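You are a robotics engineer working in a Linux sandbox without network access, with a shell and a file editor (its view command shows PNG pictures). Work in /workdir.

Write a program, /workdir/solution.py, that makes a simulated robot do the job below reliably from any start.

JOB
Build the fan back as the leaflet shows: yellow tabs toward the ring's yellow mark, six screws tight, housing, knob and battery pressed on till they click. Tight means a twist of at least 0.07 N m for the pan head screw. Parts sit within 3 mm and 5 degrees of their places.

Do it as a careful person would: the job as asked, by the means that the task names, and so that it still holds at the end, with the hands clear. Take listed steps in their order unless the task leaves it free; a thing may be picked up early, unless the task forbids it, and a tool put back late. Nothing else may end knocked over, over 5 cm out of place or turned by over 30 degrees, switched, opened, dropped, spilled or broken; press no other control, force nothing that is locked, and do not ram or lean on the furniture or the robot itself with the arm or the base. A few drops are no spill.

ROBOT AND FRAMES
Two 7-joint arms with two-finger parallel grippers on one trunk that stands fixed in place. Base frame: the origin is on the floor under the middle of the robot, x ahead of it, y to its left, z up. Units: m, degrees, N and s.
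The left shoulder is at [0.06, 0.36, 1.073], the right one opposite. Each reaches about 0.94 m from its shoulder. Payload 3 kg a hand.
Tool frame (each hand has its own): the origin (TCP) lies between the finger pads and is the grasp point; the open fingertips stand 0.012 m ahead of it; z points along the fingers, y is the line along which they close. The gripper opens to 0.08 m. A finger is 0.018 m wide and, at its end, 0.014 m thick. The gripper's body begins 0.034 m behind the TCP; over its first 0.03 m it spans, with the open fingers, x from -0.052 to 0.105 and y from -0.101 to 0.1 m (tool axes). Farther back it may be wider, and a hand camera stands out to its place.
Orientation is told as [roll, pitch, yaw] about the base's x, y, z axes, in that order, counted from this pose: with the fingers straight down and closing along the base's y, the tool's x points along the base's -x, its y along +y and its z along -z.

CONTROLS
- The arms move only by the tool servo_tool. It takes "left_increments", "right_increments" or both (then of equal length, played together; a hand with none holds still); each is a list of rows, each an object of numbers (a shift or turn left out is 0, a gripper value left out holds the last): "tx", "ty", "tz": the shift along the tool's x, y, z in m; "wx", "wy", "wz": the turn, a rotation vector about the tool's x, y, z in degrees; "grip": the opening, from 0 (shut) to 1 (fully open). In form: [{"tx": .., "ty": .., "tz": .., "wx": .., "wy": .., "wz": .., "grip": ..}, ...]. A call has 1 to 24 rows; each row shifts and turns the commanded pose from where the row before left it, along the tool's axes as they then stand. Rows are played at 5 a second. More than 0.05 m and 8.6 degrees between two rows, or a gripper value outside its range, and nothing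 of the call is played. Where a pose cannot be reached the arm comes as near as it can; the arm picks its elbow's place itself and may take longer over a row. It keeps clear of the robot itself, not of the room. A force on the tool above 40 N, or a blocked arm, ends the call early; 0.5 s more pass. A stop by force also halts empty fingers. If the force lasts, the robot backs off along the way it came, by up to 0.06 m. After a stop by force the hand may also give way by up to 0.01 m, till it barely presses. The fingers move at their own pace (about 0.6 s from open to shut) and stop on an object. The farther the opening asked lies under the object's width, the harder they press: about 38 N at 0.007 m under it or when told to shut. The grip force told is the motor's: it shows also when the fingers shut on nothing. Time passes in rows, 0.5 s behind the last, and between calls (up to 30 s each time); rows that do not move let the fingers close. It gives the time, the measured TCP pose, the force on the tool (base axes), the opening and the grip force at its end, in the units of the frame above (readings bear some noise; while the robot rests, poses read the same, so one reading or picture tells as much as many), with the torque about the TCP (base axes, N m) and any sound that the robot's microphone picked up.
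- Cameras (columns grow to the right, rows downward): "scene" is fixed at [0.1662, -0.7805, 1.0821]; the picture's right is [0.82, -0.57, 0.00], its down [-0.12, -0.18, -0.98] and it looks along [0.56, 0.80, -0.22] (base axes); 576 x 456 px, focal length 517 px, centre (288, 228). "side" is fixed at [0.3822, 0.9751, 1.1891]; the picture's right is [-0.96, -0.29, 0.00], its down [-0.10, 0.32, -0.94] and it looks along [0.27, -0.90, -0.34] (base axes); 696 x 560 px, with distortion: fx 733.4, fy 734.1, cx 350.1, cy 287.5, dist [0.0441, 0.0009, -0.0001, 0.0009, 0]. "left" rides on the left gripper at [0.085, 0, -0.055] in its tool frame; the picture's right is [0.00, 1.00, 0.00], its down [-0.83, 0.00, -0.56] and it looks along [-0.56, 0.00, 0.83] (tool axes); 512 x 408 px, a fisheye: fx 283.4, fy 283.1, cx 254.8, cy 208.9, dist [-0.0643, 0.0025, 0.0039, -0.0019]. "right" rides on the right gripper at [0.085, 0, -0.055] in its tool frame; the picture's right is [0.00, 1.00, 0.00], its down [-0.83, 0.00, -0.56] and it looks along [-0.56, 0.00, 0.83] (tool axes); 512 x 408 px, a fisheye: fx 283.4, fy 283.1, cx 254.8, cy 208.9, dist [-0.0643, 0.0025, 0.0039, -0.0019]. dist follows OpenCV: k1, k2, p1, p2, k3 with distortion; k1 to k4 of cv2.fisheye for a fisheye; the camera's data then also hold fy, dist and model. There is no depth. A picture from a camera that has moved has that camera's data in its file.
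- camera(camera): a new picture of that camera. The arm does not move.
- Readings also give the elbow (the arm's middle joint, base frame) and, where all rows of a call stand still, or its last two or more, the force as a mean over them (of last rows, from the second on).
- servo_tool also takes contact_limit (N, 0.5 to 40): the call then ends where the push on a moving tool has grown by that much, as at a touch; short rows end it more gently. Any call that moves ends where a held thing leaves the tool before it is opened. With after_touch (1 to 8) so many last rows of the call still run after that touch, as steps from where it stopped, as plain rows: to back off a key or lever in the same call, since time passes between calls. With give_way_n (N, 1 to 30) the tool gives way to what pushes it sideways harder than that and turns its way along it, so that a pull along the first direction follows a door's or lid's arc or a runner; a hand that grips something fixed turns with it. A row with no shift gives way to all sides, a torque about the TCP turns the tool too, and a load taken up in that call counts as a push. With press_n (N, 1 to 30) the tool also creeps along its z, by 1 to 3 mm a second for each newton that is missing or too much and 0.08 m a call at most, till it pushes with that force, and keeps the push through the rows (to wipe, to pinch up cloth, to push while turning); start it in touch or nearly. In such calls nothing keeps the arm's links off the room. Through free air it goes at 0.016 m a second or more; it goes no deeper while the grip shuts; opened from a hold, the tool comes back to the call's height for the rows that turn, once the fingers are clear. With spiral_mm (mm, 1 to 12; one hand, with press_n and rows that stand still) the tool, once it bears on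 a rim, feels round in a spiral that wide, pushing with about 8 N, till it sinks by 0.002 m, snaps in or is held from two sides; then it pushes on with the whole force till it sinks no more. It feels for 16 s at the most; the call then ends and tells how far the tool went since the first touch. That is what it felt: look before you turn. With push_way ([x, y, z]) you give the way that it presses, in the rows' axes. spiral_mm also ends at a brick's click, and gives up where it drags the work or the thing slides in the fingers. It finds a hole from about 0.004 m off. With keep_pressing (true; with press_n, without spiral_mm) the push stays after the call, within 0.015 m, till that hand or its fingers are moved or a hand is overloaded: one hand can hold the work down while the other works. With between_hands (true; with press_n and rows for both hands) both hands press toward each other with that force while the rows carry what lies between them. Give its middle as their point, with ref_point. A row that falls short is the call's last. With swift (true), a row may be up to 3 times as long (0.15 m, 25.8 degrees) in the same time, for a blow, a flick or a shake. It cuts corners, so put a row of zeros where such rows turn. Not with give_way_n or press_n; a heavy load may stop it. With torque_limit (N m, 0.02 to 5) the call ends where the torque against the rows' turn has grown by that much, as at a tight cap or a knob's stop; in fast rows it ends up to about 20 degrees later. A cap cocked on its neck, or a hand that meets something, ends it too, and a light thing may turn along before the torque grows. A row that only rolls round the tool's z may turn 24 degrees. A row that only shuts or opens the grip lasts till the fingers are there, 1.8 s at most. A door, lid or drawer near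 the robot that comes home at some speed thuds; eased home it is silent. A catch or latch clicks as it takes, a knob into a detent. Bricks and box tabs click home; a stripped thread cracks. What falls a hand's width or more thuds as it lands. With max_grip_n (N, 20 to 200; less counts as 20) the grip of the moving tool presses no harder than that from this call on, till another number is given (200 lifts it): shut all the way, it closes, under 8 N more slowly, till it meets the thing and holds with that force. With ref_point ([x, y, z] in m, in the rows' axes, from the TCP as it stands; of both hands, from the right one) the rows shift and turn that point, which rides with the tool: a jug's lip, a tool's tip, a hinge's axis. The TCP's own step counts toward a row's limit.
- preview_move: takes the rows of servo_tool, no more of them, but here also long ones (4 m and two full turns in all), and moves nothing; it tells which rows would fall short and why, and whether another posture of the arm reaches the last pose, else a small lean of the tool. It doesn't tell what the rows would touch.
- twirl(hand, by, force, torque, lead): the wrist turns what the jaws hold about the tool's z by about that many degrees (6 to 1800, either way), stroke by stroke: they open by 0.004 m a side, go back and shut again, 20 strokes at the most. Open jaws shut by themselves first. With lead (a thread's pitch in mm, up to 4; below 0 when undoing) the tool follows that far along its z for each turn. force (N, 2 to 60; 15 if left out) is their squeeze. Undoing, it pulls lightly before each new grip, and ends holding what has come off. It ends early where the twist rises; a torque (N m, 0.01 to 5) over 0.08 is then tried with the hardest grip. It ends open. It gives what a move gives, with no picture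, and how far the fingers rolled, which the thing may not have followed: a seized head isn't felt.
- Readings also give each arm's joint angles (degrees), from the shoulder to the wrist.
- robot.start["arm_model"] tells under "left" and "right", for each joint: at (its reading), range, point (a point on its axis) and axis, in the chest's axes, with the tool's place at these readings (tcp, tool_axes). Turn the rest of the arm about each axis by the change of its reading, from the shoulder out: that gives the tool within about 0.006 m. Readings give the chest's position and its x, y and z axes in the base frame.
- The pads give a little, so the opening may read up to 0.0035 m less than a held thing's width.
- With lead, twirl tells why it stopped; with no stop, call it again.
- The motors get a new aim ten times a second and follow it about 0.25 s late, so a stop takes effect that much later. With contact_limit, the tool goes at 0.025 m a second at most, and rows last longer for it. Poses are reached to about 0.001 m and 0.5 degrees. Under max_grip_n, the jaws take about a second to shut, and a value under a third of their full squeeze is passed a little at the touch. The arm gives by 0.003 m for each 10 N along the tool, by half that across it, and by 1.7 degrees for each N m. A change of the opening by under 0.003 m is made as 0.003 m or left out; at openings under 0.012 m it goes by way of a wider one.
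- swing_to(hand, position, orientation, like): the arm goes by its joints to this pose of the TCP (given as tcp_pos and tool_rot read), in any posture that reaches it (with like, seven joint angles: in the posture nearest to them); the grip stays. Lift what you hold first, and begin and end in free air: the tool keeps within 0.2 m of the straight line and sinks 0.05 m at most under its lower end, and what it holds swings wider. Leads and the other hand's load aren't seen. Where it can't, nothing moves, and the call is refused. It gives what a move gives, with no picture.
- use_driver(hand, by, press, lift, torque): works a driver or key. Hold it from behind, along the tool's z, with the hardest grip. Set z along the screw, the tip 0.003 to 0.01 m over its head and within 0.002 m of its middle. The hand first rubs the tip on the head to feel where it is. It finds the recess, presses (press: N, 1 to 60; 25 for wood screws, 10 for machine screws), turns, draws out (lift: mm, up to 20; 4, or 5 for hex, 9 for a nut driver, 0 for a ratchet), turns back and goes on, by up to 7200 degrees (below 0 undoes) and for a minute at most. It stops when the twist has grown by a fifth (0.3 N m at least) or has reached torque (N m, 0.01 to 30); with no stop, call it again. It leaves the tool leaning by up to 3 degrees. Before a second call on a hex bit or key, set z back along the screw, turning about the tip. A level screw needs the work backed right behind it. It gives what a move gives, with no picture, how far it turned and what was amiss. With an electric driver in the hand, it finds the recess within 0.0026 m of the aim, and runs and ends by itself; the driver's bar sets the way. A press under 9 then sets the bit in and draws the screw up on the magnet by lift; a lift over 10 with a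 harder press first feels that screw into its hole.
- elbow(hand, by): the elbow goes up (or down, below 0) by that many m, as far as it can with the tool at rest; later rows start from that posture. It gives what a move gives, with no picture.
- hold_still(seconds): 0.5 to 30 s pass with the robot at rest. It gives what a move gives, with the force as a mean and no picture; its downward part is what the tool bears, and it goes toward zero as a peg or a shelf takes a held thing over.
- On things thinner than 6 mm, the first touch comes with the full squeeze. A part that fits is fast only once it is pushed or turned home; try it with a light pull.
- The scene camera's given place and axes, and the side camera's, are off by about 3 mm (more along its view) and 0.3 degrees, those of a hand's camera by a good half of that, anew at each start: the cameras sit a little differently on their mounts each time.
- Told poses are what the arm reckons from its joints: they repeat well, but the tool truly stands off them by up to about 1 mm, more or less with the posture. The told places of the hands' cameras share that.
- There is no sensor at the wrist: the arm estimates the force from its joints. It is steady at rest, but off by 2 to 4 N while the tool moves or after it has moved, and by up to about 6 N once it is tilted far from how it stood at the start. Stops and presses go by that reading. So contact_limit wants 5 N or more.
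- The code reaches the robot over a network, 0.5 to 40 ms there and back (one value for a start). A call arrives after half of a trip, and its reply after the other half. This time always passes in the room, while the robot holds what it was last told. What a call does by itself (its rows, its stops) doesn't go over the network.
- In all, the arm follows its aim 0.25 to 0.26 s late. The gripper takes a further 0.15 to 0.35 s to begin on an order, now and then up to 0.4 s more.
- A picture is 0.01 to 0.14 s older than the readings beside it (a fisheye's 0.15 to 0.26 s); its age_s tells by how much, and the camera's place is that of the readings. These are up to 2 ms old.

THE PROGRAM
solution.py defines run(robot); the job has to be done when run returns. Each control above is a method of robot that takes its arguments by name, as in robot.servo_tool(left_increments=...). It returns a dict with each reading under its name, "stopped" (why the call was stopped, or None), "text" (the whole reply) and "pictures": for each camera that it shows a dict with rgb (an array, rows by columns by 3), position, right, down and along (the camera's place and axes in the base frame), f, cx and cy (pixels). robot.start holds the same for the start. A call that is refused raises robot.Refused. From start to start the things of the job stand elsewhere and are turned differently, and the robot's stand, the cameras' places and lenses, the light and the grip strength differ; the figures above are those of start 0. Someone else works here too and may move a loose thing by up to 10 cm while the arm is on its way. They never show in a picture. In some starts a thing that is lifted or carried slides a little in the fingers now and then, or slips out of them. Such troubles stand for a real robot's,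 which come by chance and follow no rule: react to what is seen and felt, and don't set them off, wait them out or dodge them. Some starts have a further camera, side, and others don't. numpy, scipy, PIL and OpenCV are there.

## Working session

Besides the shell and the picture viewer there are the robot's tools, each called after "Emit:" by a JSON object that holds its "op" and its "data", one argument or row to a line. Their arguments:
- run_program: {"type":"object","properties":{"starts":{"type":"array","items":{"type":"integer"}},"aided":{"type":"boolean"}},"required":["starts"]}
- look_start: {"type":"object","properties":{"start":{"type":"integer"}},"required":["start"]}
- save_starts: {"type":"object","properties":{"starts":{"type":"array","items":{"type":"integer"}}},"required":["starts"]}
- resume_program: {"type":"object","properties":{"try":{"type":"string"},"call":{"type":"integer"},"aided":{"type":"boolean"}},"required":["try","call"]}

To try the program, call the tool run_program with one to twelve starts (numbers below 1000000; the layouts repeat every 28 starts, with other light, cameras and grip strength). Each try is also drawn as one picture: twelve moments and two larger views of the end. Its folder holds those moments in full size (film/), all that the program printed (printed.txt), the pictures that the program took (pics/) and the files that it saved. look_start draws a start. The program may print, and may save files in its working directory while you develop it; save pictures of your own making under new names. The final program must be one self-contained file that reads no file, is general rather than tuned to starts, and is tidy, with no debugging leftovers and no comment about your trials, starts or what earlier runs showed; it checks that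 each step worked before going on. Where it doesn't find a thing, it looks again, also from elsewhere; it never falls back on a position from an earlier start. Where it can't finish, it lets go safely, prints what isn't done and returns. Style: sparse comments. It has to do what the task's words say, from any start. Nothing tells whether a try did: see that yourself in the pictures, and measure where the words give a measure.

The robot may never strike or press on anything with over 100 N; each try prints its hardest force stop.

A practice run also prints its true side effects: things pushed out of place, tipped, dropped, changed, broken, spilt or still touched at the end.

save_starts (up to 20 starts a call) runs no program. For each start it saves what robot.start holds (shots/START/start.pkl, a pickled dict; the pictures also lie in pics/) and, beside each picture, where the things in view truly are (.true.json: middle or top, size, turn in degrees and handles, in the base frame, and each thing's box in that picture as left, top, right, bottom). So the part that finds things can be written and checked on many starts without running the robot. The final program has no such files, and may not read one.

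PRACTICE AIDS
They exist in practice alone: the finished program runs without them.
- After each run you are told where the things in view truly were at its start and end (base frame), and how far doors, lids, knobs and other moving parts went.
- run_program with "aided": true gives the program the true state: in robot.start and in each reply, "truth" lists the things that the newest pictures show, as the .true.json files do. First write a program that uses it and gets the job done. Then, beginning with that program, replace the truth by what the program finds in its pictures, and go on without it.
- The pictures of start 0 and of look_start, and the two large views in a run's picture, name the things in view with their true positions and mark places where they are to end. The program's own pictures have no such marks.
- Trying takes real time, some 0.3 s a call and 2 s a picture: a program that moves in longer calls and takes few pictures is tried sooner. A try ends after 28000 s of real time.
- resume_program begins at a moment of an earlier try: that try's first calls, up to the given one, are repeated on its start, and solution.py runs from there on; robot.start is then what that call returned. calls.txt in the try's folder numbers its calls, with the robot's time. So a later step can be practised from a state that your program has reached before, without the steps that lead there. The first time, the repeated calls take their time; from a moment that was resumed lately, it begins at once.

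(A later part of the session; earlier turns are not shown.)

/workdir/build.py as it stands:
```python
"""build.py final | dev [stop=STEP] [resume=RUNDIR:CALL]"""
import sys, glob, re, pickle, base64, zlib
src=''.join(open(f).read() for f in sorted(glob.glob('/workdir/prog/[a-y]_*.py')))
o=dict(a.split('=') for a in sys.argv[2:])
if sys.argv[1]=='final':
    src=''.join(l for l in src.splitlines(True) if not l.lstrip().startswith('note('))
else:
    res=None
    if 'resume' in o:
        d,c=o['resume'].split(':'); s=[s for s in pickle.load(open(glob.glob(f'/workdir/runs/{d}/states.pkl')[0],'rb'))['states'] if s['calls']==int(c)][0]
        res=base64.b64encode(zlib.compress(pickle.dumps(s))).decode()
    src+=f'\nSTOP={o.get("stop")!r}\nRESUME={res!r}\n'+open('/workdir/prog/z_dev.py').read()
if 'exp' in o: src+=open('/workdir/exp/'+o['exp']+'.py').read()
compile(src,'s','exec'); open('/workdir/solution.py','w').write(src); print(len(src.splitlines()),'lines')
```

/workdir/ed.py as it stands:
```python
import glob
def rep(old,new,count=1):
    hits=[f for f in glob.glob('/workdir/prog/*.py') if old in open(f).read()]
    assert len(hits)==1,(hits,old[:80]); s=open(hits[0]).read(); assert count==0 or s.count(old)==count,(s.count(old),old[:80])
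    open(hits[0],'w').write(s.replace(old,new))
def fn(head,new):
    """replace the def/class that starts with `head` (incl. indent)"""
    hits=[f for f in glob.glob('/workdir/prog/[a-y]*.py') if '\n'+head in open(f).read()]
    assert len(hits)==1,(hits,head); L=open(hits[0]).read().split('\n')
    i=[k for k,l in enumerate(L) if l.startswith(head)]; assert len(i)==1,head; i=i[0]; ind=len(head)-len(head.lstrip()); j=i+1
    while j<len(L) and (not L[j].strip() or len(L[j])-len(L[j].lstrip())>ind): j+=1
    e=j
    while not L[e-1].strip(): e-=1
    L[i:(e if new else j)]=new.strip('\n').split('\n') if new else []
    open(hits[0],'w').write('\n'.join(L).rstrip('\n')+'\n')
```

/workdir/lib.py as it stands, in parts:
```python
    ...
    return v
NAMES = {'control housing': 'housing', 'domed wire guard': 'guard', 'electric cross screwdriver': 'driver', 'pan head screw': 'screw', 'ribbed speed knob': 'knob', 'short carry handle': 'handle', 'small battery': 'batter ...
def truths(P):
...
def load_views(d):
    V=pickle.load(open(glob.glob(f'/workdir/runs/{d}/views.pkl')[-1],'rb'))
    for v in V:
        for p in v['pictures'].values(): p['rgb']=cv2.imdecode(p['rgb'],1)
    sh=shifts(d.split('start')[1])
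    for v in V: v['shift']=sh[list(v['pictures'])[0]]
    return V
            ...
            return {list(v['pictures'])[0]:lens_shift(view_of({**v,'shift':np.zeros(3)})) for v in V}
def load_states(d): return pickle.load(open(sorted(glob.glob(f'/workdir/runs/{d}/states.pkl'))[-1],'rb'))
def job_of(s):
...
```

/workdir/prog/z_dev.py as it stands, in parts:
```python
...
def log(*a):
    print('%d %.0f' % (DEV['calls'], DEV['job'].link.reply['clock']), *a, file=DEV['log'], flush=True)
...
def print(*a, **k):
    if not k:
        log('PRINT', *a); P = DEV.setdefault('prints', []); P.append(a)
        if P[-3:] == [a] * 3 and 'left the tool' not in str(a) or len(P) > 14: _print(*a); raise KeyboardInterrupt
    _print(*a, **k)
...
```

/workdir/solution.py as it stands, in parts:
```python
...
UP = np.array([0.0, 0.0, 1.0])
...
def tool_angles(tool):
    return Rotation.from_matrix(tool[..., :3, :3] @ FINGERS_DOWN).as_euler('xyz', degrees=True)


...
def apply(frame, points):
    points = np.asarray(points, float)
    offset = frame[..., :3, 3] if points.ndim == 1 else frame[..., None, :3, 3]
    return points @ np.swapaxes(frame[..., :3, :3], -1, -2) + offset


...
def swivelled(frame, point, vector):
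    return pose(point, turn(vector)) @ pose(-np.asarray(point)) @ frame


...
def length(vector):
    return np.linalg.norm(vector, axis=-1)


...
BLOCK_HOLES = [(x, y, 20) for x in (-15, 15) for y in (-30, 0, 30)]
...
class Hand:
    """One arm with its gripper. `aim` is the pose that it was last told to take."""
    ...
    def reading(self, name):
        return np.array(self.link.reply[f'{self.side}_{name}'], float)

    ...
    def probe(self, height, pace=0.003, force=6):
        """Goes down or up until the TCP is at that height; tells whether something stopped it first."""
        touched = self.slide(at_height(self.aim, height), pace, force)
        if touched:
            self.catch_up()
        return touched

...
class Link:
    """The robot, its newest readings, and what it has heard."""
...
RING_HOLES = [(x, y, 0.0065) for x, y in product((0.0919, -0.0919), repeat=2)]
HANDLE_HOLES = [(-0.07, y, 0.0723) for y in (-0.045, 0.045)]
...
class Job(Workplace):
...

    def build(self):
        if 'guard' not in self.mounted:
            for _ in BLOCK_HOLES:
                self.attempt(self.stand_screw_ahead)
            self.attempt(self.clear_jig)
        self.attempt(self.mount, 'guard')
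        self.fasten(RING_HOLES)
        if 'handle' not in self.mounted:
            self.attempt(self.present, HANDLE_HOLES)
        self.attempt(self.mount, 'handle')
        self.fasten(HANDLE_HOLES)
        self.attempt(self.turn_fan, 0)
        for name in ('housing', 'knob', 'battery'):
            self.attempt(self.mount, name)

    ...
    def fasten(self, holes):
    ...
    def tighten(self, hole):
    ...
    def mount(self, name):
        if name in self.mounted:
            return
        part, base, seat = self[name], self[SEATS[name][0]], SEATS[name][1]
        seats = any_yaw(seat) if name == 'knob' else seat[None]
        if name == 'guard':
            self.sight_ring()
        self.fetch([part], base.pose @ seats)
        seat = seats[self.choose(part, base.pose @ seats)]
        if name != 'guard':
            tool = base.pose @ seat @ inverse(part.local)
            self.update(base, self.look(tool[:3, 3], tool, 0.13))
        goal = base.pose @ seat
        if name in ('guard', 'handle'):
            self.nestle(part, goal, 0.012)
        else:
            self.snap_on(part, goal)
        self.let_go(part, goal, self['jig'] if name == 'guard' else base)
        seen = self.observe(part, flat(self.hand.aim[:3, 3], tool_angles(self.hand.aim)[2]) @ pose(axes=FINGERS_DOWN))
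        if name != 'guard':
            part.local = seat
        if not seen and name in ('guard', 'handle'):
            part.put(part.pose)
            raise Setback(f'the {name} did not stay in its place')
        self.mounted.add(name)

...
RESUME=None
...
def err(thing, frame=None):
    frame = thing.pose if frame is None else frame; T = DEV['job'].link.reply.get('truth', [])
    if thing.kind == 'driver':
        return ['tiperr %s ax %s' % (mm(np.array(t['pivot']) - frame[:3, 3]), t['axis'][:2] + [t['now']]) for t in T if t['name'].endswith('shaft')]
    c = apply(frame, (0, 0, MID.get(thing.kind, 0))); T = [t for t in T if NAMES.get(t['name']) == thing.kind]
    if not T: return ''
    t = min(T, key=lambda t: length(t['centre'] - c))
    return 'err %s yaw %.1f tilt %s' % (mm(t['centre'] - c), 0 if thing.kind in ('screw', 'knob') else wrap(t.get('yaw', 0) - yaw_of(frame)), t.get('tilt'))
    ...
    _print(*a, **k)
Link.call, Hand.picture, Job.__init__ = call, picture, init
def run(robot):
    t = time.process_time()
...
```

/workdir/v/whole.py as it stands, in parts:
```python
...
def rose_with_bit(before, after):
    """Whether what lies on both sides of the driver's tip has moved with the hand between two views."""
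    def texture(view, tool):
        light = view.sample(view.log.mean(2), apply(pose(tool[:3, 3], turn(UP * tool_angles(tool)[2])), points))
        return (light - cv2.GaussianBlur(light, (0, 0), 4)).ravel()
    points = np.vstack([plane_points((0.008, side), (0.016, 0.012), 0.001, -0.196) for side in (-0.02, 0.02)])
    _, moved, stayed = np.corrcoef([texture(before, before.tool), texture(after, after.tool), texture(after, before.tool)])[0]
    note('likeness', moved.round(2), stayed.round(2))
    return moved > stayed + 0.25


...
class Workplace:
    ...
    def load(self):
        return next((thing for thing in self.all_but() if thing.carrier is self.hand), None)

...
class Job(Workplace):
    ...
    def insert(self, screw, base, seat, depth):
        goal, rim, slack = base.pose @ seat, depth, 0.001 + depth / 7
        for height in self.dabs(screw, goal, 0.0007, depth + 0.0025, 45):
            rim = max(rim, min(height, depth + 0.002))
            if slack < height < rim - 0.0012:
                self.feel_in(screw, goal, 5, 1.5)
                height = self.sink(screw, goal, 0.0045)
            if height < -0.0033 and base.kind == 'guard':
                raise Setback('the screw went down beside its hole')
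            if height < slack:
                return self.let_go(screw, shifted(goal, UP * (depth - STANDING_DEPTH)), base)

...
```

```bash
cd /workdir && cp -r prog keep/prog_044; grep -n "PRINT\|likeness\|STEP tighten" runs/044_start190/log.txt | head -20; for s in 181 188 193 194; do grep -B4 "went down beside" runs/044_start$s/log.txt | cut -c1-150; echo; done
```

```text
160:572 735 STEP tighten ((0.0919, 0.0919, 0.0065),)
174:619 793   likeness 0.63 0.4
175:619 793 STEP tighten ((0.0919, -0.0919, 0.0065),)
181:630 804 PRINT tighten: a screw hole is not to be seen
207:685 866 PRINT tighten: the driver does not go into its place
233:740 926 PRINT tighten: the driver does not go into its place
270:905 1131 STEP tighten ((0.0919, -0.0919, 0.0065),)
274:919 1155 PRINT tighten: the grasp on the driver failed
280:963 1205 STEP tighten ((0.0919, -0.0919, 0.0065),)
284:977 1230 PRINT tighten: the grasp on the driver failed
291:1020 1278 STEP tighten ((0.0919, -0.0919, 0.0065),)
295:1034 1302 PRINT tighten: the grasp on the driver failed
1096 1507   sunk [2.0, -0.8, 6.3] F [0.0, 1.0, -2.0]  w 7.8 err [0.2, -0.8, 1.4] yaw 0.0 tilt 5 
1098 1509   sunk [0.2, 1.5, 6.1] F [2.0, 0.0, 1.0]  w 7.8 err [0.0, -0.1, 1.6] yaw 0.0 tilt 5 
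1100 1512   sunk [0.7, -1.1, 6.2] F [1.0, 1.0, 0.0]  w 7.8 err [-0.5, -0.5, 1.5] yaw 0.0 tilt 5 
1102 1516   sunk [2.4, 1.2, -3.4] F [1.0, 1.0, 2.0]  w 7.8 err [-1.1, -0.8, 1.1] yaw 0.0 tilt 0 
1102 1516 PRINT seat_screw: the screw went down beside its hole

937 1410   sunk [-0.3, 0.0, 3.8] F [1.0, 1.0, 1.0]  w 7.8 err [-0.9, -0.4, 0.9] yaw 0.0 tilt 7 
938 1414    ! stopped in row 5 (right hand): it sank and bears again, or is held from two sides
938 1414   felt [-0.9, -1.8, -3.4] F [0.0, 0.0, 0.0]  w 8.1 err [0.6, -0.6, 1.1] yaw 0.0 tilt 0 
939 1415   sunk [-0.9, -1.7, -3.4] F [0.0, 0.0, 2.0]  w 8.1 err [0.6, -0.6, 1.1] yaw 0.0 tilt 0 
939 1415 PRINT seat_screw: the screw went down beside its hole

956 1270   sunk [0.2, 0.3, 4.7] F [1.0, 0.0, 4.0]  w 8.0 err [0.7, -1.2, 0.0] yaw 0.0 tilt 2 
957 1275    ! stopped in row 5 (right hand): it sank and bears again, or is held from two sides
957 1275   felt [-0.9, -1.1, -3.5] F [2.0, 0.0, 4.0]  w 8.0 err [-3.2, 1.3, 2.2] yaw 0.0 tilt 2 
958 1276   sunk [-0.9, -1.1, -3.6] F [2.0, 0.0, 5.0]  w 8.0 err [-3.2, 1.3, 2.3] yaw 0.0 tilt 2 
958 1276 PRINT seat_screw: the screw went down beside its hole

970 1292   see guard v97 0.55 [-0.4, -1.1, 0.0] 0.6 err [0.0, 0.1, -0.0] yaw -0.1 tilt 0 
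970 1292   see guard v97 0.67 [1.0, 0.1, 0.0] 0.0 err [-0.9, -0.0, -0.0] yaw -0.1 tilt 0 
978 1300   brought [0.3, 0.3, 9.6] F [-1.0, -1.0, -1.0]  w 7.8 err [-0.1, -0.4, 1.1] yaw 0.0 tilt 0 [  0.  -0. -90.]
979 1303   sunk [-0.1, 0.4, -3.3] F [-0.0, -2.0, -0.0]  w 7.8 err [0.4, -0.5, 1.0] yaw 0.0 tilt 0 
979 1303 PRINT seat_screw: the screw went down beside its hole
```

```bash
cd /workdir && ./lg 044_start190 572 632; grep -h likeness runs/044_*/log.txt | awk '{print $4,$5}' | sort -n | tr '\n' ';'; for s in 181 188 193 194; do echo; grep -A14 "went down beside" runs/044_start$s/log.txt | grep "STEP\|PRINT\|screws" | cut -c1-150; done
```

```text
572 STEP tighten ((0.0919 .0919 .0065),)
572 plan driver [829.7 -333.5 756] right 0 direct [0 -30 0]
579 see stand v47 .72 [-.2 .3 0] -.1 
584 gripped w 42.1 z .2 [.9 .4 -.2] ax [-.01 0 0]
592 brought [1.2 .4 15.9] F [0 1 -3] w 42.1 [1.6 .1 -.4] ax [-.01 0 0] [0 -30 0]
594 held driver v48 .78 moved 0 [-.9 -.6 0] .5 [2.5 .8 -.3] ax [-.01 0 0]
594 see guard v48 .60 [.6 5.9 0] -.6 err [.8 -3.6 0] yaw 1.4 
594 see guard v48 .64 [2.4 -2.4 0] 0 err [-1.6 -1.2 0] yaw 1.4 
597 dab [-.2 1.7 1.7] True
600 dab [.1 .6 1.7] True
603 dab [.5 -1.8 5 ] True
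606 dab [-.2 1.1 2 ] True
609 ! heard: click
609 driven [.4 .5 -2.2] F [-1 -1 11] [-.28 .44 .34] w 41.9 [.3 .3 -.3] ax [-.01 .01 -2494.2] 
619 likeness .63 .4
619 STEP tighten ((0.0919 -.0919 .0065),)
621 ! heard: click
628 brought [-.9 -.6 15.8] F [1 2 -3] w 43.7 [-6.7 16.1 -2.3] ax [.04 -.08 -2666] [0 -30 0]
630 held driver v51 .43 moved 0 [-5.4 8.2 .1] 1.5 [-1.3 7.9 -2.4] ax [.04 -.08 -2666]
630 see guard v51 .20 [3.9 -.7 0] 2.7 err [151.4 -130.5 -3] yaw 164.7 tilt 3 
630 see guard v51 .06 [2.5 .8 0] 0 err [152.9 -132 -3] yaw 167.4 tilt 3 
630 PRINT tighten: a screw hole is not to be seen
-0.14 0.37;-0.11 0.71;-0.1 0.86;-0.09 0.64;-0.08 0.7;-0.07 0.6;-0.07 0.66;-0.06 0.54;-0.06 0.6;-0.06 0.82;-0.05 0.71;-0.05 0.73;-0.04 0.52;-0.04 0.76;-0.03 0.75;-0.02 0.78;-0.02 0.78;-0.02 0.82;-0.0 0.67;-0.0 0.77;-0.0 0.81;0.0 0.67;0.02 0.35;0.02 0.71;0.02 0.77;0.02 0.79;0.02 0.82;0.02 0.85;0.04 0.5;0.05 0.78;0.05 0.87;0.05 0.89;0.06 0.6;0.06 0.67;0.06 0.72;0.07 0.65;0.07 0.71;0.07 0.86;0.08 0.57;0.08 0.75;0.09 0.74;0.09 0.89;0.11 0.7;0.11 0.78;0.13 0.62;0.14 0.84;0.16 0.53;0.16 0.56;0.18 0.74;0.19 0.62;0.19 0.77;0.21 0.79;0.21 0.8;0.22 0.89;0.26 0.62;0.26 0.79;0.29 0.78;0.3 0.83;0.35 0.84;0.36 0.79;0.39 0.74;0.44 0.74;0.48 0.87;0.5 0.77;0.51 0.89;0.53 0.88;0.57 0.88;0.63 0.4;0.71 0.06;
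1102 1516 PRINT seat_screw: the screw went down beside its hole
1155 1584   screws [(0.93, 'l', 610, -153)]
1155 1584 STEP seat_screw ((-0.07, 0.045, 0.0723), None)

939 1415 PRINT seat_screw: the screw went down beside its hole
985 1476   screws [(0.94, 'l', 727, -267), (0.67, 'l', 539, 112)]
985 1476 STEP seat_screw ((-0.07, 0.045, 0.0723), None)

958 1276 PRINT seat_screw: the screw went down beside its hole
1007 1338   screws [(0.94, 'l', 620, -251)]
1007 1338 STEP seat_screw ((-0.07, 0.045, 0.0723), None)

979 1303 PRINT seat_screw: the screw went down beside its hole
1028 1364   screws [(0.95, 'l', 731, -123)]
1028 1364 STEP seat_screw ((-0.07, 0.045, 0.0723), None)
```

```bash
cd /workdir && python3 - <<'E'
import glob,re
R={'ring':[], 'handle':[]}
for f in glob.glob('runs/04[04]_*/log.txt'):
    step=None; last=None
    for l in open(f):
        if 'STEP' in l or 'PRINT' in l:
            if step and last is not None and ('STEP' in l or 'beside' in l): R[step].append(last)
            step=('handle' if '0.0723' in l else 'ring') if 'STEP seat_screw' in l else None; last=None
        m=re.search(r'sunk \[\S+ \S+ (\S+)\]',l)
        if m: last=float(m.group(1))
for k,v in R.items(): print(k,sorted(v))
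E
n=$(grep "not tight" runs/044_start178/log.txt | awk '{print $1}'); ./lg 044_start178 $((n-45)) $n; n=$(grep "met something" runs/044_start171/log.txt | awk '{print $1}'); ./lg 044_start171 $((n-95)) $((n+90)) | grep -v "route via"
```

```text
ring [-2.7, -2.7, -2.5, -2.3, -2.3, -2.3, -2.3, -2.2, -2.2, -2.1, -2.1, -2.0, -2.0, -2.0, -2.0, -2.0, -1.9, -1.9, -1.9, -1.9, -1.8, -1.8, -1.8, -1.8, -1.8, -1.7, -1.7, -1.7, -1.7, -1.7, -1.7, -1.7, -1.7, -1.7, -1.7, -1.7, -1.6, -1.6, -1.6, -1.6, -1.6, -1.6, -1.5, -1.5, -1.5, -1.5, -1.5, -1.5, -1.5, -1.4, -1.4, -1.4, -1.3, -1.3, -1.3, -1.3, -1.2, -1.2, -1.2, -1.2, -1.2, -1.2, -1.1, -1.1, -1.1, -1.1, -1.1, -1.1, -1.1, -1.1, -1.1, -1.1, -1.0, -1.0, -1.0, -1.0, -1.0, -0.9, -0.9, -0.9, -0.8, -0.8, -0.8, -0.8, -0.6, -0.6, -0.6, -0.5, -0.3, 0.1, 0.4]
handle [-3.6, -3.4, -3.4, -3.3, -3.3, -3.2, -2.9, -2.9, -2.8, -2.8, -2.7, -2.7, -2.6, -2.6, -2.6, -2.6, -2.5, -2.5, -2.4, -2.4, -2.4, -2.4, -2.3, -2.2, -2.1, -2.1, -2.1, -2.1, -2.0, -2.0, -2.0, -1.9, -1.9, -1.9, -1.9, -1.8, -1.8, -1.7, -1.7, -1.7, -1.6, -1.5, -1.1, -1.0, -0.5, 0.2, 1.8]
849 dab [-.6 1.7 2.2] True
853 ! heard: click
853 driven [.2 1.2 -2.7] F [4 0 12] [-.01 .75 .65] w 41.8 [1.2 .3 .2] ax [-.02 0 -7638.4] 
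860 likeness -.04 .76
860 STEP tighten ((-.0919 .0919 .0065),)
870 brought [-.6 .7 15.9] F [3 -1 0] w 42 [1.6 .4 .6] ax [-.02 0 -7638.3] [0 -30 0]
872 held driver v76 .82 moved 0 [-3.4 -.5 0] 1 [5.1 .1 -.1] ax [-.02 0 -7638.3]
872 see guard v76 .65 [-1.2 -.3 0] .9 err [1.6 1.4 0] yaw -.2 
872 see guard v76 .67 [.1 1 0] 0 err [1.4 .4 0] yaw -.2 
875 dab [-.2 1.4 2.2] True
878 dab [0 1 2.2] True
881 dab [1.4 -.7 6 ] True
884 dab [.3 -4.8 4 ] True
885 driven [0 -6.5 -3.9] F [0 -3 13] [-.79 1.11 .19] w 42 [1 -.1 .4] ax [-.02 .01 -8114.1] 
892 likeness .53 .88
892 PRINT tighten: the screw is not tight
1180 examined battery v105 [719.8 -167.7 774.1] err [.2 4.7 -6.1] yaw 4.1 tilt 46 [(0.62 'bat' .56) (0.62 'bat' .56) (0.6 'inv' .54)]
1180 STEP mount ('battery',)
1180 plan battery [719.8 -167.7 774.1] right .2 direct [0 0 86]
1183 see battery v108 .58 [-.2 .6 0] 1.2 err [.4 4.1 -6.1] yaw 2.9 tilt 46 
1188 gripped w 52.1 z 0 err [1.6 3.3 -5.1] yaw 3.1 tilt 45
1193 see housing v109 .74 [1.7 .2 0] -.2 err [-.1 1.6 0] 
1197 PRINT mount: the hand met something on its way down
1267 examined battery v118 [626.1 -262.6 750] err [-.1 .6 0] yaw -.4 tilt 0 [(1.84 'bat' .77) (1.83 'bat' .77) (1.61 'bat' .77)]
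1267 STEP mount ('battery',)
1267 plan battery [626.1 -262.6 750] right .5 direct [0 0 59]
1270 see battery v121 .74 [.4 .3 0] 0 err [-.5 .3 0] yaw -.4 
1275 gripped w 65 z -.3 err [-.6 -.1 .3] yaw -.3 
1283 see housing v122 .69 [.1 2.1 0] 1.1 err [-.2 -.4 0] yaw -1 
1286 brought [.1 .3 12.4] F [0 -1 -3] w 65 err [.3 .4 .1] yaw .2 [0 0 -179]
1287 sunk [-.3 .3 5.1] F [-1 -2 -1] w 65 err [.7 .3 .4] yaw .2 
```

```bash
cd /workdir && python3 - <<'E'
import glob,re,collections
import numpy as np
H=[];N=[];odd=[]
for f in glob.glob('runs/04[04]_*/log.txt')+glob.glob('runs/037_*/log.txt'):
    cur=[]
    for l in open(f):
        m=re.search(r'dab \[(.*)\] (\w+)',l)
        if m: v=[float(x) for x in m.group(1).split()]; cur.append(v[2] if m.group(2)=='True' else -9); H.append(cur[-1])
        elif cur:
            N.append(len(cur))
            if len(cur)>5 or max(cur)-cur[-1]>3.3 or cur[-1]>3.3: odd.append(cur)
            cur=[]
print(sorted(collections.Counter((np.round(np.array(H)*2)/2).tolist()).items()))
print(sorted(collections.Counter(N).items()))
for o in odd: print(o)
E
```

```text
[(-9.0, 14), (-1.5, 2), (-1.0, 3), (0.5, 12), (1.0, 12), (1.5, 57), (2.0, 51), (2.5, 69), (3.0, 50), (3.5, 47), (4.0, 53), (4.5, 82), (5.0, 22), (5.5, 1), (6.0, 1)]
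[(2, 105), (3, 12), (4, 24), (5, 16), (6, 4), (7, 2), (8, 2)]
[-9, -9, 4.1, 4.3, 4.2, 4.2, 2.1]
[4.6, 4.7, 4.8, 4.7, -1.2, 4.0, 2.9]
[1.6, 2.1, 3.6, 5.7, 1.8, -1.7, 1.6, 3.5]
[3.2, 3.3, 3.2, 3.2, 3.2, -9, 3.5, 1.5]
[3.4, 2.4, 3.2, 2.6, 3.1, 1.2]
[2.2, 2.2, 6.0, 4.0]
[3.7, 3.6, 3.5, 3.7, 3.7, 1.5]
[4.5, 4.1, 4.6, 4.5, 4.5, 2.6]
[0.5, -9, 0.6, -9, -9, -9]
```

```bash
cd /workdir && export OMP_NUM_THREADS=1 OPENBLAS_NUM_THREADS=1 && python3 - <<'E'
from ed import *
rep("return moved > stayed + 0.25", "return moved > stayed")
rep("height < -0.0033 and", "height < -0.004 and")
rep("0.0036", "0.0043", 2)
E
grep -h "heard" runs/04[04]_*/log.txt | sed 's/.*heard/heard/' | cut -c1-30 | sort | uniq -c | sort -rn | head; python3 - <<'E'
from lib import *
import glob
for d in sorted(glob.glob('runs/044_*')):
    S=pickle.load(open(d+'/states.pkl','rb')); V=pickle.load(open(d+'/views.pkl','rb'))
    r0=[t for v in V for t in v['truth'] if t['name']=='rim ring'][0]['centre']
    G=[t['centre'] for v in V for t in v['truth'] if t['name']=='domed wire guard']
    th={k:l for k,l,c in S['states'][-1]['things']}
    f=lambda v:(np.array(v)[:2]*1000).round(1)
    print(d[-3:],r0,'end',f(np.subtract(G[-1],r0)),'jig est',f(th['jig'][:3,3]-r0),'guard est',f((th['jig']@th['guard'])[:3,3]-r0))
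E
```

```text
    132 heard: click
     35 heard: snap / stopped in row 5
     22 heard: snap
      3 heard: thud / stopped (right h
      1 heard: click, thud
171 [0.755, 0.0, 0.778] end [1. 0.] jig est [-0.7 -0.4] guard est [-2.2 -1.4]
172 [0.805, 0.1, 0.778] end [2. 0.] jig est [-0.  -0.4] guard est [-0.2 -1.4]
175 [0.805, 0.1, 0.778] end [3. 0.] jig est [-0.7 -0. ] guard est [-0.6 -0.1]
176 [0.455, 0.05, 0.778] end [-1.  1.] jig est [ 1.1 -0.8] guard est [-2.8 -0.3]
178 [0.805, 0.1, 0.778] end [ 3. -1.] jig est [-1.7 -2.8] guard est [2.6 0.9]
179 [0.655, 0.15, 0.778] end [ 1. -1.] jig est [-1.8  0.7] guard est [-3.5 -2.1]
181 [0.755, 0.1, 0.778] end [1. 0.] jig est [-0.3 -1.7] guard est [1.4 1.9]
188 [0.655, -0.05, 0.778] end [2. 0.] jig est [1.4 0.1] guard est [0.5 0.3]
190 [0.705, 0.0, 0.778] end [ 159. -130.] jig est [ 1.3 -2.4] guard est [3.6 1.2]
193 [0.755, 0.0, 0.778] end [ 2. -1.] jig est [ 0.9 -0.7] guard est [2.6 0.3]
194 [0.655, 0.1, 0.778] end [-1.  0.] jig est [ 0. -1.] guard est [-2.7 -0.7]
195 [0.755, 0.05, 0.778] end [2. 0.] jig est [-0.4  0.3] guard est [-2.6 -0.9]
```

View /workdir/runs/044_start175/film.png

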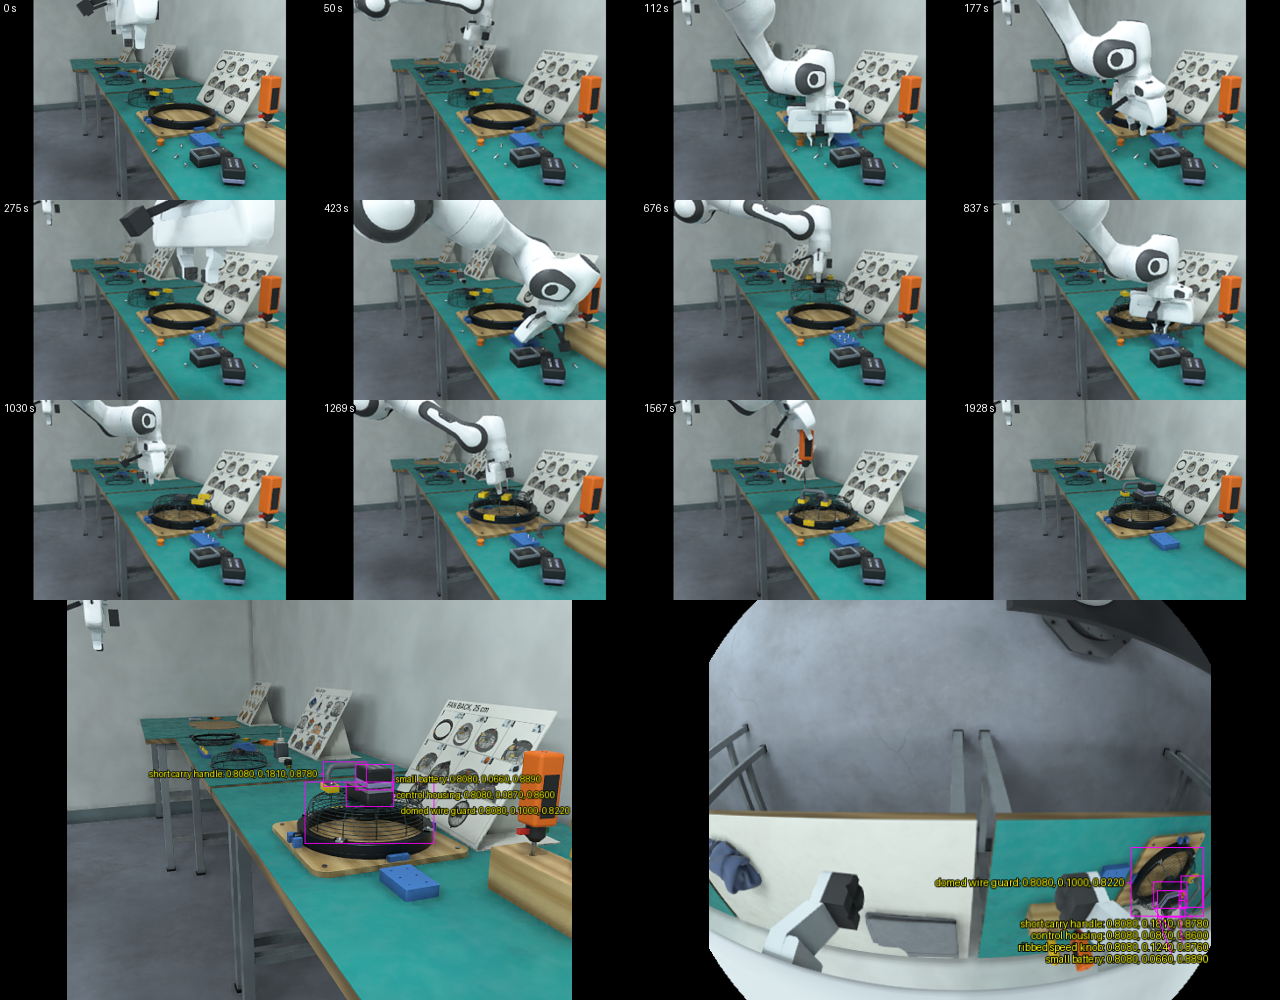

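```bash
cd /workdir && export OMP_NUM_THREADS=1 OPENBLAS_NUM_THREADS=1 && for d in runs/044_*; do echo $d $(grep -h "see ring\|see jig" $d/log.txt | head -3 | sed -E 's/^[0-9]+ [0-9]+ +see //; s/tilt 0//; s/, 0.0\]/]/g; s/v[0-9]+ //'); done; ./lg 044_start175 1225 | grep -v "route via" | tail -32
```

```text
runs/044_start171 ring 0.77 [0.5, -0.5] -0.2 err [0.5, 0.4] yaw 0.1 jig 0.89 [-0.2, 0.0] 0.0 ring 0.77 [-1.1, 0.3] 0.0 err [1.6, 0.1] yaw 0.1
runs/044_start172 ring 0.78 [-0.9, -0.5] 0.2 err [-0.2, 0.4] yaw -0.2 jig 0.88 [-0.3, 0.1] -0.0 ring 0.76 [0.4, -0.4] 0.0 err [-0.6, 0.9] yaw -0.2
runs/044_start175 ring 0.73 [-2.3, 0.8] -0.3 err [0.4, 0.0] yaw 0.1 jig 0.87 [-0.4, 0.0] -0.1 ring 0.73 [0.0, -0.1] -0.1 err [0.4, 0.1] yaw 0.2
runs/044_start176 ring 0.82 [0.2, -0.9] 0.1 err [-0.9, 0.8] yaw -0.1 jig 0.89 [0.2, -0.1] -0.1 ring 0.82 [0.2, 0.2] -0.1 err [-1.0, 0.5] yaw 0.0
runs/044_start178 ring 0.77 [-0.6, -0.6] -0.0 err [1.3, 2.5] yaw -0.1 jig 0.87 [-0.5, -0.3] 0.0 ring 0.76 [0.3, -0.5] -0.0 err [1.0, 3.0] yaw -0.1
runs/044_start179 ring 0.81 [0.2, 0.2] -0.2 err [1.6, -0.8] yaw 0.4 jig 0.88 [-0.2, -0.1] 0.1 ring 0.81 [0.4, -0.0] 0.1 err [1.3, -0.7] yaw 0.3
runs/044_start181 ring 0.79 [-0.3, -0.6] 0.0 err [0.1, 1.4] yaw -0.1 jig 0.89 [-0.2, -0.3] -0.1 ring 0.76 [-0.4, 0.0] 0.2 err [0.4, 1.4] yaw -0.3
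runs/044_start188 ring 0.78 [0.7, 0.2] -0.1 err [-1.2, -0.0] yaw 0.1 jig 0.89 [0.2, 0.1] -0.1 ring 0.75 [-0.6, -0.8] 0.0 err [-0.6, 0.8] yaw 0.1
runs/044_start190 ring 0.81 [0.7, -0.9] 0.1 err [-0.9, 2.2] yaw 0.1 jig 0.88 [0.3, -0.2] 0.0 ring 0.82 [-0.2, 1.1] 0.1 err [-0.7, 1.1] yaw 0.0
runs/044_start193 ring 0.76 [0.9, -1.5] 0.1 err [-1.1, 0.8] yaw -0.0 jig 0.84 [-0.1, 0.1] 0.0 ring 0.76 [-0.0, 0.4] -0.2 err [-1.1, 0.4] yaw 0.2
runs/044_start194 ring 0.78 [-0.9, -1.0] -0.1 err [-0.2, 1.1] yaw -0.1 jig 0.87 [-0.2, 0.1] 0.0 ring 0.79 [0.2, -0.1] 0.1 err [-0.4, 1.2] yaw -0.1
runs/044_start195 ring 0.73 [-0.3, 1.1] -0.1 err [0.4, -0.2] yaw 0.1 jig 0.87 [-0.1, 0.2] -0.0 ring 0.77 [-0.1, -0.2] -0.0 err [0.5, 0.0] yaw 0.1
1230 gripped w 56.5 z -.1 err [-1.1 -.1 .6] yaw -3.5 
1243 see guard v95 .54 [-.8 1.3 0] .3 err [.6 .1 0] yaw .1 
1251 brought [.5 -.3 19.1] F [-1 1 0] w 56.3 err [.2 1.4 -.1] yaw -2.6 [0 10 90]
1252 sunk [.2 -.6 13.4] F [-1 0 1] w 56.3 err [-.6 1.7 -.4] yaw -2.7 tilt 1 
1253 felt [.8 -.5 -1.1] F [-1 1 0] w 55.7 err [-.3 1.4 1.1] yaw -.8 
1260 see housing v96 .75 [1.9 -.2 0] -.8 err [-.3 1.2 0] yaw -.1 
1260 STEP mount ('knob',)
1260 plan knob [643.2 -92.5 750] left .2 direct [0 0 25]
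1263 see knob v97 .88 [-2.4 -.2 0] 0 err [1.2 .7 -.5] 
1271 gripped w 22.9 z .3 err [1 0 .2] 
1280 see housing v98 .66 [1.4 4.6 0] -1 err [.2 -3.6 0] yaw .1 
1284 brought [-.1 .5 11.7] F [0 2 2] w 22.9 err [.6 -1.1 .3] [0 0 -91]
1285 sunk [.1 .4 8.6] F [0 1 1] w 22.9 err [.4 -1 .4] 
1286 felt [-.9 -2.3 0] F [-1 2 2] w 22.9 err [.5 -1.3 0] 
1293 see knob v99 .77 [-1.3 -3 0] 0 err [.8 -.5 0] 
1293 STEP mount ('battery',)
1293 plan battery [734.9 -344.5 750] right 2.9 detour [-1 -9 -32]
1299 swung off [-8 0 8 0 -1 0 1] .6
1303 see battery v100 .71 [.6 0 0] 1.1 err [-1.5 1.5 0] yaw -.4 
1310 gripped w 65 z .3 err [-2.1 1.6 -.3] yaw 1.7 
1320 brought [.2 -.3 7.9] F [-3 1 -1] w 65 err [-2.5 -1.6 .1] yaw 1.1 tilt 1 [0 -9 60]
1321 sunk [.1 .1 1] F [-3 -1 1] w 65 err [-2.4 -2 0] yaw 1.1 tilt 1 
1323 plan battery [659.3 -210 750] left 2.4 direct [0 -10 -30]
1332 see battery v101 .69 [-1.8 -2.1 0] 1.1 err [-.5 .1 0] yaw -.1 
1338 gripped w 51 z .3 err [-.4 -.3 -.3] yaw -.2 
1345 see housing v102 .69 [-.7 -2.5 0] .2 err [-.1 -2.1 0] yaw -.1 
1351 brought [.3 -.3 11.7] F [-1 1 -1] w 51 err [0 .2 -.2] [0 -10 -91]
1352 sunk [.3 -1.4 5.4] F [-1 0 0] w 51 err [-.1 .2 .1] yaw -.1 
1353 felt [2.6 -1.2 -.1] F [0 1 1] w 51 err [.6 .1 -.4] yaw -.2 
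1360 see battery v103 .71 [1.3 1.9 0] .3 err [2 -3 -.5] yaw -.4 
1364 swung off [8 0 -8 0 0 0 0] 1.9
1366 END cpu 95
```

```bash
cd /workdir && python3 - <<'E'
import glob,re,collections
G=collections.Counter();S=collections.Counter();n=0
for f in sorted(glob.glob('runs/03[2-7]_*/log.txt')+glob.glob('runs/04[04]_*/log.txt')):
    kind=None;n+=1
    for l in open(f):
        m=re.search(r' plan ([a-z ]+) \[',l)
        if m: kind=m.group(1)
        if 'STEP' in l: step=l.split()[3]
        if ' gripped ' in l: k=kind+(' fan' if step in('present','turn_fan') else ''); G[k]+=1
        if 'PRINT' in l and ('left the tool' in l or 'slipped' in l): S[k]+=1
print(n,{k:(S[k],G[k]) for k in G})
for f in sorted(glob.glob('runs/03[2-7]_*/log.txt')+glob.glob('runs/04[04]_*/log.txt')):
    E=[[float(x) for x in m.group(1).split(',')] for l in open(f) if 'brought' in l and (m:=re.search(r'tiperr \[(.*?)\]',l))]
    big=[e for e in E if abs(e[2])>2 or max(map(abs,e))>7]
    if big: print(f[5:17],big[:4])
E
```

```text
55 {'lying screw': (34, 636), 'guard': (1, 56), 'standing screw': (9, 278), 'driver': (0, 125), 'guard fan': (0, 53), 'handle': (0, 59), 'housing': (5, 39), 'knob': (2, 37), 'battery': (2, 36), 'inverted screw': (0, 8), 'inverted knob': (0, 2), 'prone knob': (0, 1), 'right knob': (0, 1)}
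033_start12/ [[8.4, 1.7, -0.1], [8.7, 2.4, -0.0], [9.1, 1.8, 0.3], [8.2, 1.8, -0.5]]
044_start190 [[-6.7, 16.1, -2.3], [-7.1, 16.1, -1.9], [-14.9, 11.9, -1.6], [-24.2, 7.3, -0.8]]
```

```bash
cd /workdir && export OMP_NUM_THREADS=1 OPENBLAS_NUM_THREADS=1 && python3 - <<'E'
from ed import *
fn('    def build(self', '''
    def build(self):
        for _ in BLOCK_HOLES:
            self.attempt(self.stand_screw_ahead)
        self.attempt(self.clear_jig)
        self.attempt(self.mount, 'guard')
        self.fasten(RING_HOLES)
        self.attempt(self.present, HANDLE_HOLES)
        self.attempt(self.mount, 'handle')
        self.fasten(HANDLE_HOLES)
        self.attempt(self.turn_fan, 0)
        for name in ('housing', 'knob', 'battery'):
            self.attempt(self.mount, name)
''')
rep("""        if name in self.mounted:
            return
        part, base""", "        part, base")
rep("Link.call, Hand.picture, Job.__init__ = call, picture, init\n", """_attempt = Job.attempt
def attempt(self, step, *a):
    n = step.__name__
    if RESUME and (n in ('stand_screw_ahead', 'clear_jig') and 'guard' in self.mounted or n == 'mount' and a[0] in self.mounted or n == 'present' and a[0] is HANDLE_HOLES and 'handle' in self.mounted): return
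    return _attempt(self, step, *a)
Link.call, Hand.picture, Job.__init__, Job.attempt = call, picture, init, attempt
""")
E
python3 build.py final; cat > lint.py <<'E'
import ast,re,collections
src=open('/workdir/solution.py').read(); T=ast.parse(src)
words=collections.Counter(re.findall(r'[A-Za-z_]\w*',src))
for n in ast.walk(T):
    if isinstance(n,(ast.FunctionDef,ast.ClassDef)) and words[n.name]<2 and n.name!='run': print('unused def',n.name)
    if isinstance(n,ast.alias) and words[n.asname or n.name]<2: print('unused import',n.name)
    if isinstance(n,ast.Attribute) and isinstance(n.ctx,ast.Store) and not any(isinstance(m,ast.Attribute) and m.attr==n.attr and isinstance(m.ctx,ast.Load) for m in ast.walk(T)): print('unused attr',n.attr)
    if isinstance(n,(ast.FunctionDef,ast.Module)):
        st={m.id for m in ast.walk(n) if isinstance(m,ast.Name) and isinstance(m.ctx,ast.Store)}|{m.arg for m in ast.walk(n) if isinstance(m,ast.arg)}
        ld={m.id for m in ast.walk(n) if isinstance(m,ast.Name) and isinstance(m.ctx,ast.Load)}
        u=st-ld-{'_','self'}
        if u: print('unused in',getattr(n,'name','module'),u)
import builtins
allst={m.id for m in ast.walk(T) if isinstance(m,ast.Name) and isinstance(m.ctx,ast.Store)}|{m.arg for m in ast.walk(T) if isinstance(m,ast.arg)}|{m.name for m in ast.walk(T) if isinstance(m,(ast.FunctionDef,ast.ClassDef,ast.ExceptHandler))}|{m.asname or m.name for m in ast.walk(T) if isinstance(m,ast.alias)}
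print('undefined',{m.id for m in ast.walk(T) if isinstance(m,ast.Name)}-allst-set(dir(builtins)))
print('long',collections.Counter(len(l)//5*5 for l in src.splitlines() if len(l)>120))
E
python3 lint.py
```

```text
2151 lines
unused in module {'MARGINS', 'CORNER', 'SIZE', 'CELL'}
unused def __getitem__
undefined set()
long Counter({125: 20, 120: 19, 130: 5})
```

Emit:
{"op": "run_program", "data": {
  "starts": [218,201]
}}

```text
start 218: the program ran to its end; ended at 2309 s after 1708 calls; force stops 0; side effects: none; picture: runs/045_start218/film.png
truly, at the start (base frame, m): domed wire guard middle [0.663, 0.342, 0.787], turned 61.0 degrees; short carry handle middle [0.81, -0.198, 0.773], turned -89.0 degrees; pan head screw middle [0.531, -0.227, 0.754], turned -140.0 degrees; pan head screw middle [0.598, -0.266, 0.753], turned 136.0 degrees; pan head screw middle [0.531, -0.42, 0.754], turned -50.0 degrees; pan head screw middle [0.751, -0.265, 0.754], turned -9.0 degrees; pan head screw middle [0.581, -0.433, 0.753], turned -149.0 degrees; pan head screw middle [0.656, -0.163, 0.759], turned -31.0 degrees; control housing middle [0.739, -0.387, 0.766], turned -105.0 degrees; ribbed speed knob middle [0.558, -0.355, 0.758], turned 77.0 degrees; small battery middle [0.644, -0.368, 0.772], turned -175.0 degrees; rim ring middle [0.705, 0.0, 0.778], turned -90.0 degrees; electric cross screwdriver middle [0.829, -0.333, 0.909], turned -90.0 degrees; way bar (green end pushed in: it drives in; red: o middle [0.824, -0.333, 0.858], slid to 0.005 (shut -0.005, open 0.005); cross screwdriver middle [0.83, -0.416, 0.851], turned -90.0 degrees; electric cross screwdriver shaft middle [0.83, -0.333, 0.805], turned to -0.0 degrees (shut 0.0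, open 360.0)
truly, at the end (base frame, m): domed wire guard middle [0.708, -0.001, 0.822], turned -90.0 degrees; short carry handle middle [0.709, 0.081, 0.878], turned -90.0 degrees; pan head screw middle [0.754, 0.069, 0.853], turned 118.0 degrees; pan head screw middle [0.799, 0.091, 0.788], turned -46.0 degrees; pan head screw middle [0.615, -0.093, 0.788], turned 31.0 degrees; pan head screw middle [0.615, 0.091, 0.788], turned -85.0 degrees; control housing middle [0.708, -0.014, 0.86], turned -89.0 degrees; ribbed speed knob middle [0.708, 0.023, 0.876], turned 167.0 degrees; small battery middle [0.708, -0.035, 0.889], turned -90.0 degrees
truly, parts that move: way bar (green end pushed in: it drives in; red: o slides from -5 (shut) to 5 (open) mm: 5 at the start, 5 to 5 on the way, 5 at the end; electric cross screwdriver shaft turns from 0 (shut) to 360 (open) degrees: -0 at the start, -15195.3 to -0 on the way, -15195.3 at the end
stand_screw_ahead: stopped (right hand): the held thing left the tool; the commanded pose is now the measured one
stand_screw_ahead: stopped (right hand): the held thing left the tool; the commanded pose is now the measured one
stand_screw_ahead: stopped (right hand): the held thing left the tool; the commanded pose is now the measured one
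seat_screw: the screw does not go into its place
mount: stopped in row 5 (right hand): the held thing left the tool; the commanded pose is now the measured one

start 201: the program ran to its end; ended at 1670 s after 1249 calls; force stops 0; side effects: none; picture: runs/045_start201/film.png
truly, at the start (base frame, m): domed wire guard middle [0.585, 0.438, 0.787], turned -5.0 degrees; short carry handle middle [0.777, -0.109, 0.773], turned 94.0 degrees; pan head screw middle [0.648, -0.078, 0.754], turned 155.0 degrees; pan head screw middle [0.476, -0.127, 0.754], turned 88.0 degrees; pan head screw middle [0.803, -0.031, 0.754], turned 179.0 degrees; pan head screw middle [0.484, -0.225, 0.753], turned -101.0 degrees; pan head screw middle [0.637, -0.116, 0.754], turned 42.0 degrees; pan head screw middle [0.404, -0.137, 0.754], turned -2.0 degrees; control housing middle [0.622, -0.256, 0.766], turned -53.0 degrees; ribbed speed knob middle [0.48, -0.08, 0.758], turned -40.0 degrees; small battery middle [0.467, -0.322, 0.772], turned 112.0 degrees; electric cross screwdriver middle [0.729, -0.233, 0.909], turned -90.0 degrees; way bar (green end pushed in: it drives in; red: o middle [0.724, -0.233, 0.858], slid to 0.005 (shut -0.005, open 0.005); cross screwdriver middle [0.73, -0.316, 0.851], turned -90.0 degrees; rim ring middle [0.605, 0.1, 0.778], turned -90.0 degrees; electric cross screwdriver shaft middle [0.73, -0.233, 0.805], turned to -0.0 degrees (shut 0.0, open 360.0)
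truly, at the end (base frame, m): domed wire guard middle [0.603, 0.1, 0.822], turned -90.0 degrees; short carry handle middle [0.604, 0.181, 0.878], turned -90.0 degrees; pan head screw middle [0.696, 0.008, 0.788], turned 91.0 degrees; pan head screw middle [0.558, 0.171, 0.853], turned 32.0 degrees; pan head screw middle [0.65, 0.17, 0.853], turned 134.0 degrees; pan head screw middle [0.696, 0.192, 0.788], turned -137.0 degrees; pan head screw middle [0.512, 0.008, 0.788], turned -55.0 degrees; control housing middle [0.603, 0.087, 0.86], turned -90.0 degrees; ribbed speed knob middle [0.603, 0.124, 0.876], turned -13.0 degrees; small battery middle [0.603, 0.066, 0.889], turned -90.0 degrees
truly, parts that move: way bar (green end pushed in: it drives in; red: o slides from -5 (shut) to 5 (open) mm: 5 at the start, 5 to 5 on the way, 5 at the end; electric cross screwdriver shaft turns from 0 (shut) to 360 (open) degrees: -0 at the start, -15226.6 to -0 on the way, -15226.6 at the end
stand_screw_ahead: the grasp on the screw failed
stand_screw_ahead: stopped (right hand): the held thing left the tool; the commanded pose is now the measured one
stand_screw_ahead: the grasp on the screw failed
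```

```bash
cd /workdir && cp -r prog keep/prog_045 && cp solution.py keep/solution_045.py && cat > exp/tight.py <<'E'

def build(self):
    hole = sorted(self.seated)[0]; guard, driver = self['guard'], self['driver']
    def tell(tag):
        T = [t for t in self.link.reply['truth'] if t['name'] == 'pan head screw']; G = [t['yaw'] for t in self.link.reply['truth'] if 'guard' in t['name']]
        t = min(T, key=lambda t: length(t['centre'] - apply(guard.pose, hole)))
        log('T', tag, t['yaw'], G, 'hand %.1f' % tool_angles(self.hand.pose)[2], 'Tz %.2f' % self.hand.reading('wrist_torque')[2], err(driver)[0].split(',')[-1])
    _follow = Hand.follow; _draw = Job.draw_out
    def follow(h, *a, **k): _follow(h, *a, **k); tell('step')
    def draw(J):
        tell('click'); Hand.follow = follow; _draw(J); Hand.follow = _follow
    Job.draw_out = draw
    self.tighten(hole)
    hand = self.hand
    hand.probe(hand.aim[2, 3] - 0.03, 0.0015, 5); tell('again'); tip = driver.place; t0 = hand.reading('wrist_torque')[2]
    for n in range(30):
        hand.follow(swivelled(hand.aim, tip, -UP * 1)); tell('on')
        if abs(hand.reading('wrist_torque')[2] - t0) > 0.25: break
    for n in range(30):
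        hand.follow(swivelled(hand.aim, tip, UP * 1)); tell('back')
        if n > 25 or hand.reading('wrist_torque')[2] - t0 < -0.7: break
    for n in range(30):
        hand.follow(swivelled(hand.aim, tip, -UP * 2)); tell('on')
        if hand.reading('wrist_torque')[2] - t0 > 0.5: break
Job.build = build
E
grep -m1 "STEP tighten" runs/044_start179/log.txt; python3 build.py dev exp=tight resume=044_start179:$(grep -m1 "STEP tighten" runs/044_start179/log.txt | cut -d' ' -f1)
```

```text
600 818 STEP tighten ((0.0919, 0.0919, 0.0065),)
2302 lines
```

Emit:
{"op": "resume_program", "data": {
  "try": "044_start179",
  "call": 600,
  "aided": true
}}

```text
start 179: the program ran to its end; ended at 952 s after 135 calls; force stops 0; side effects: none; picture: runs/046_start179/film.png
truly, at the start (base frame, m): domed wire guard middle [0.689, 0.539, 0.787], turned -43.0 degrees; short carry handle middle [0.765, -0.076, 0.773], turned -93.0 degrees; pan head screw middle [0.756, -0.022, 0.753], turned -42.0 degrees; pan head screw middle [0.465, -0.039, 0.754], turned 10.0 degrees; pan head screw middle [0.558, -0.13, 0.754], turned -160.0 degrees; pan head screw middle [0.55, -0.092, 0.754], turned 9.0 degrees; pan head screw middle [0.662, -0.16, 0.754], turned 174.0 degrees; pan head screw middle [0.607, -0.191, 0.754], turned 80.0 degrees; control housing middle [0.692, -0.251, 0.766], turned -98.0 degrees; ribbed speed knob middle [0.69, -0.354, 0.758], turned -128.0 degrees; small battery middle [0.514, -0.209, 0.772], turned -24.0 degrees; cross screwdriver middle [0.78, -0.266, 0.851], turned -90.0 degrees; electric cross screwdriver middle [0.779, -0.183, 0.909], turned -90.0 degrees; way bar (green end pushed in: it drives in; red: o middle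 [0.774, -0.183, 0.858], slid to 0.005 (shut -0.005, open 0.005); rim ring middle [0.655, 0.15, 0.778], turned -90.0 degrees; electric cross screwdriver shaft middle [0.78, -0.183, 0.805], turned to -0.0 degrees (shut 0.0, open 360.0)
truly, at the end (base frame, m): domed wire guard middle [0.655, 0.149, 0.822], turned -90.0 degrees; short carry handle middle [0.765, -0.076, 0.773], turned -93.0 degrees; pan head screw middle [0.64, -0.115, 0.771], turned 135.0 degrees; pan head screw middle [0.747, 0.057, 0.792], turned -7.0 degrees; pan head screw middle [0.563, 0.057, 0.792], turned 5.0 degrees; pan head screw middle [0.64, -0.055, 0.771], turned -127.0 degrees; pan head screw middle [0.64, -0.085, 0.771], turned -145.0 degrees; pan head screw middle [0.563, 0.241, 0.788], turned -145.0 degrees; control housing middle [0.692, -0.251, 0.766], turned -98.0 degrees; ribbed speed knob middle [0.69, -0.354, 0.758], turned -128.0 degrees; small battery middle [0.514, -0.209, 0.772], turned -24.0 degrees; electric cross screwdriver shaft middle [0.521, 0.174, 0.864], turned to -2550.6 degrees (shut 0.0, open 360.0); way bar (green end pushed in: it drives in; red: o middle [0.554, 0.131, 0.864], slid to 0.005 (shut -0.005, open 0.005); electric cross screwdriver middle [0.593, 0.098, 0.864], turned -58.0 degrees; rim ring middle [0.655, 0.149, 0.778], turned -90.0 degrees
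truly, parts that move: way bar (green end pushed in: it drives in; red: o slides from -5 (shut) to 5 (open) mm: 5 at the start, 5 to 5 on the way, 5 at the end; electric cross screwdriver shaft turns from 0 (shut) to 360 (open) degrees: -0 at the start, -2550.6 to -0 on the way, -2550.6 at the end
```

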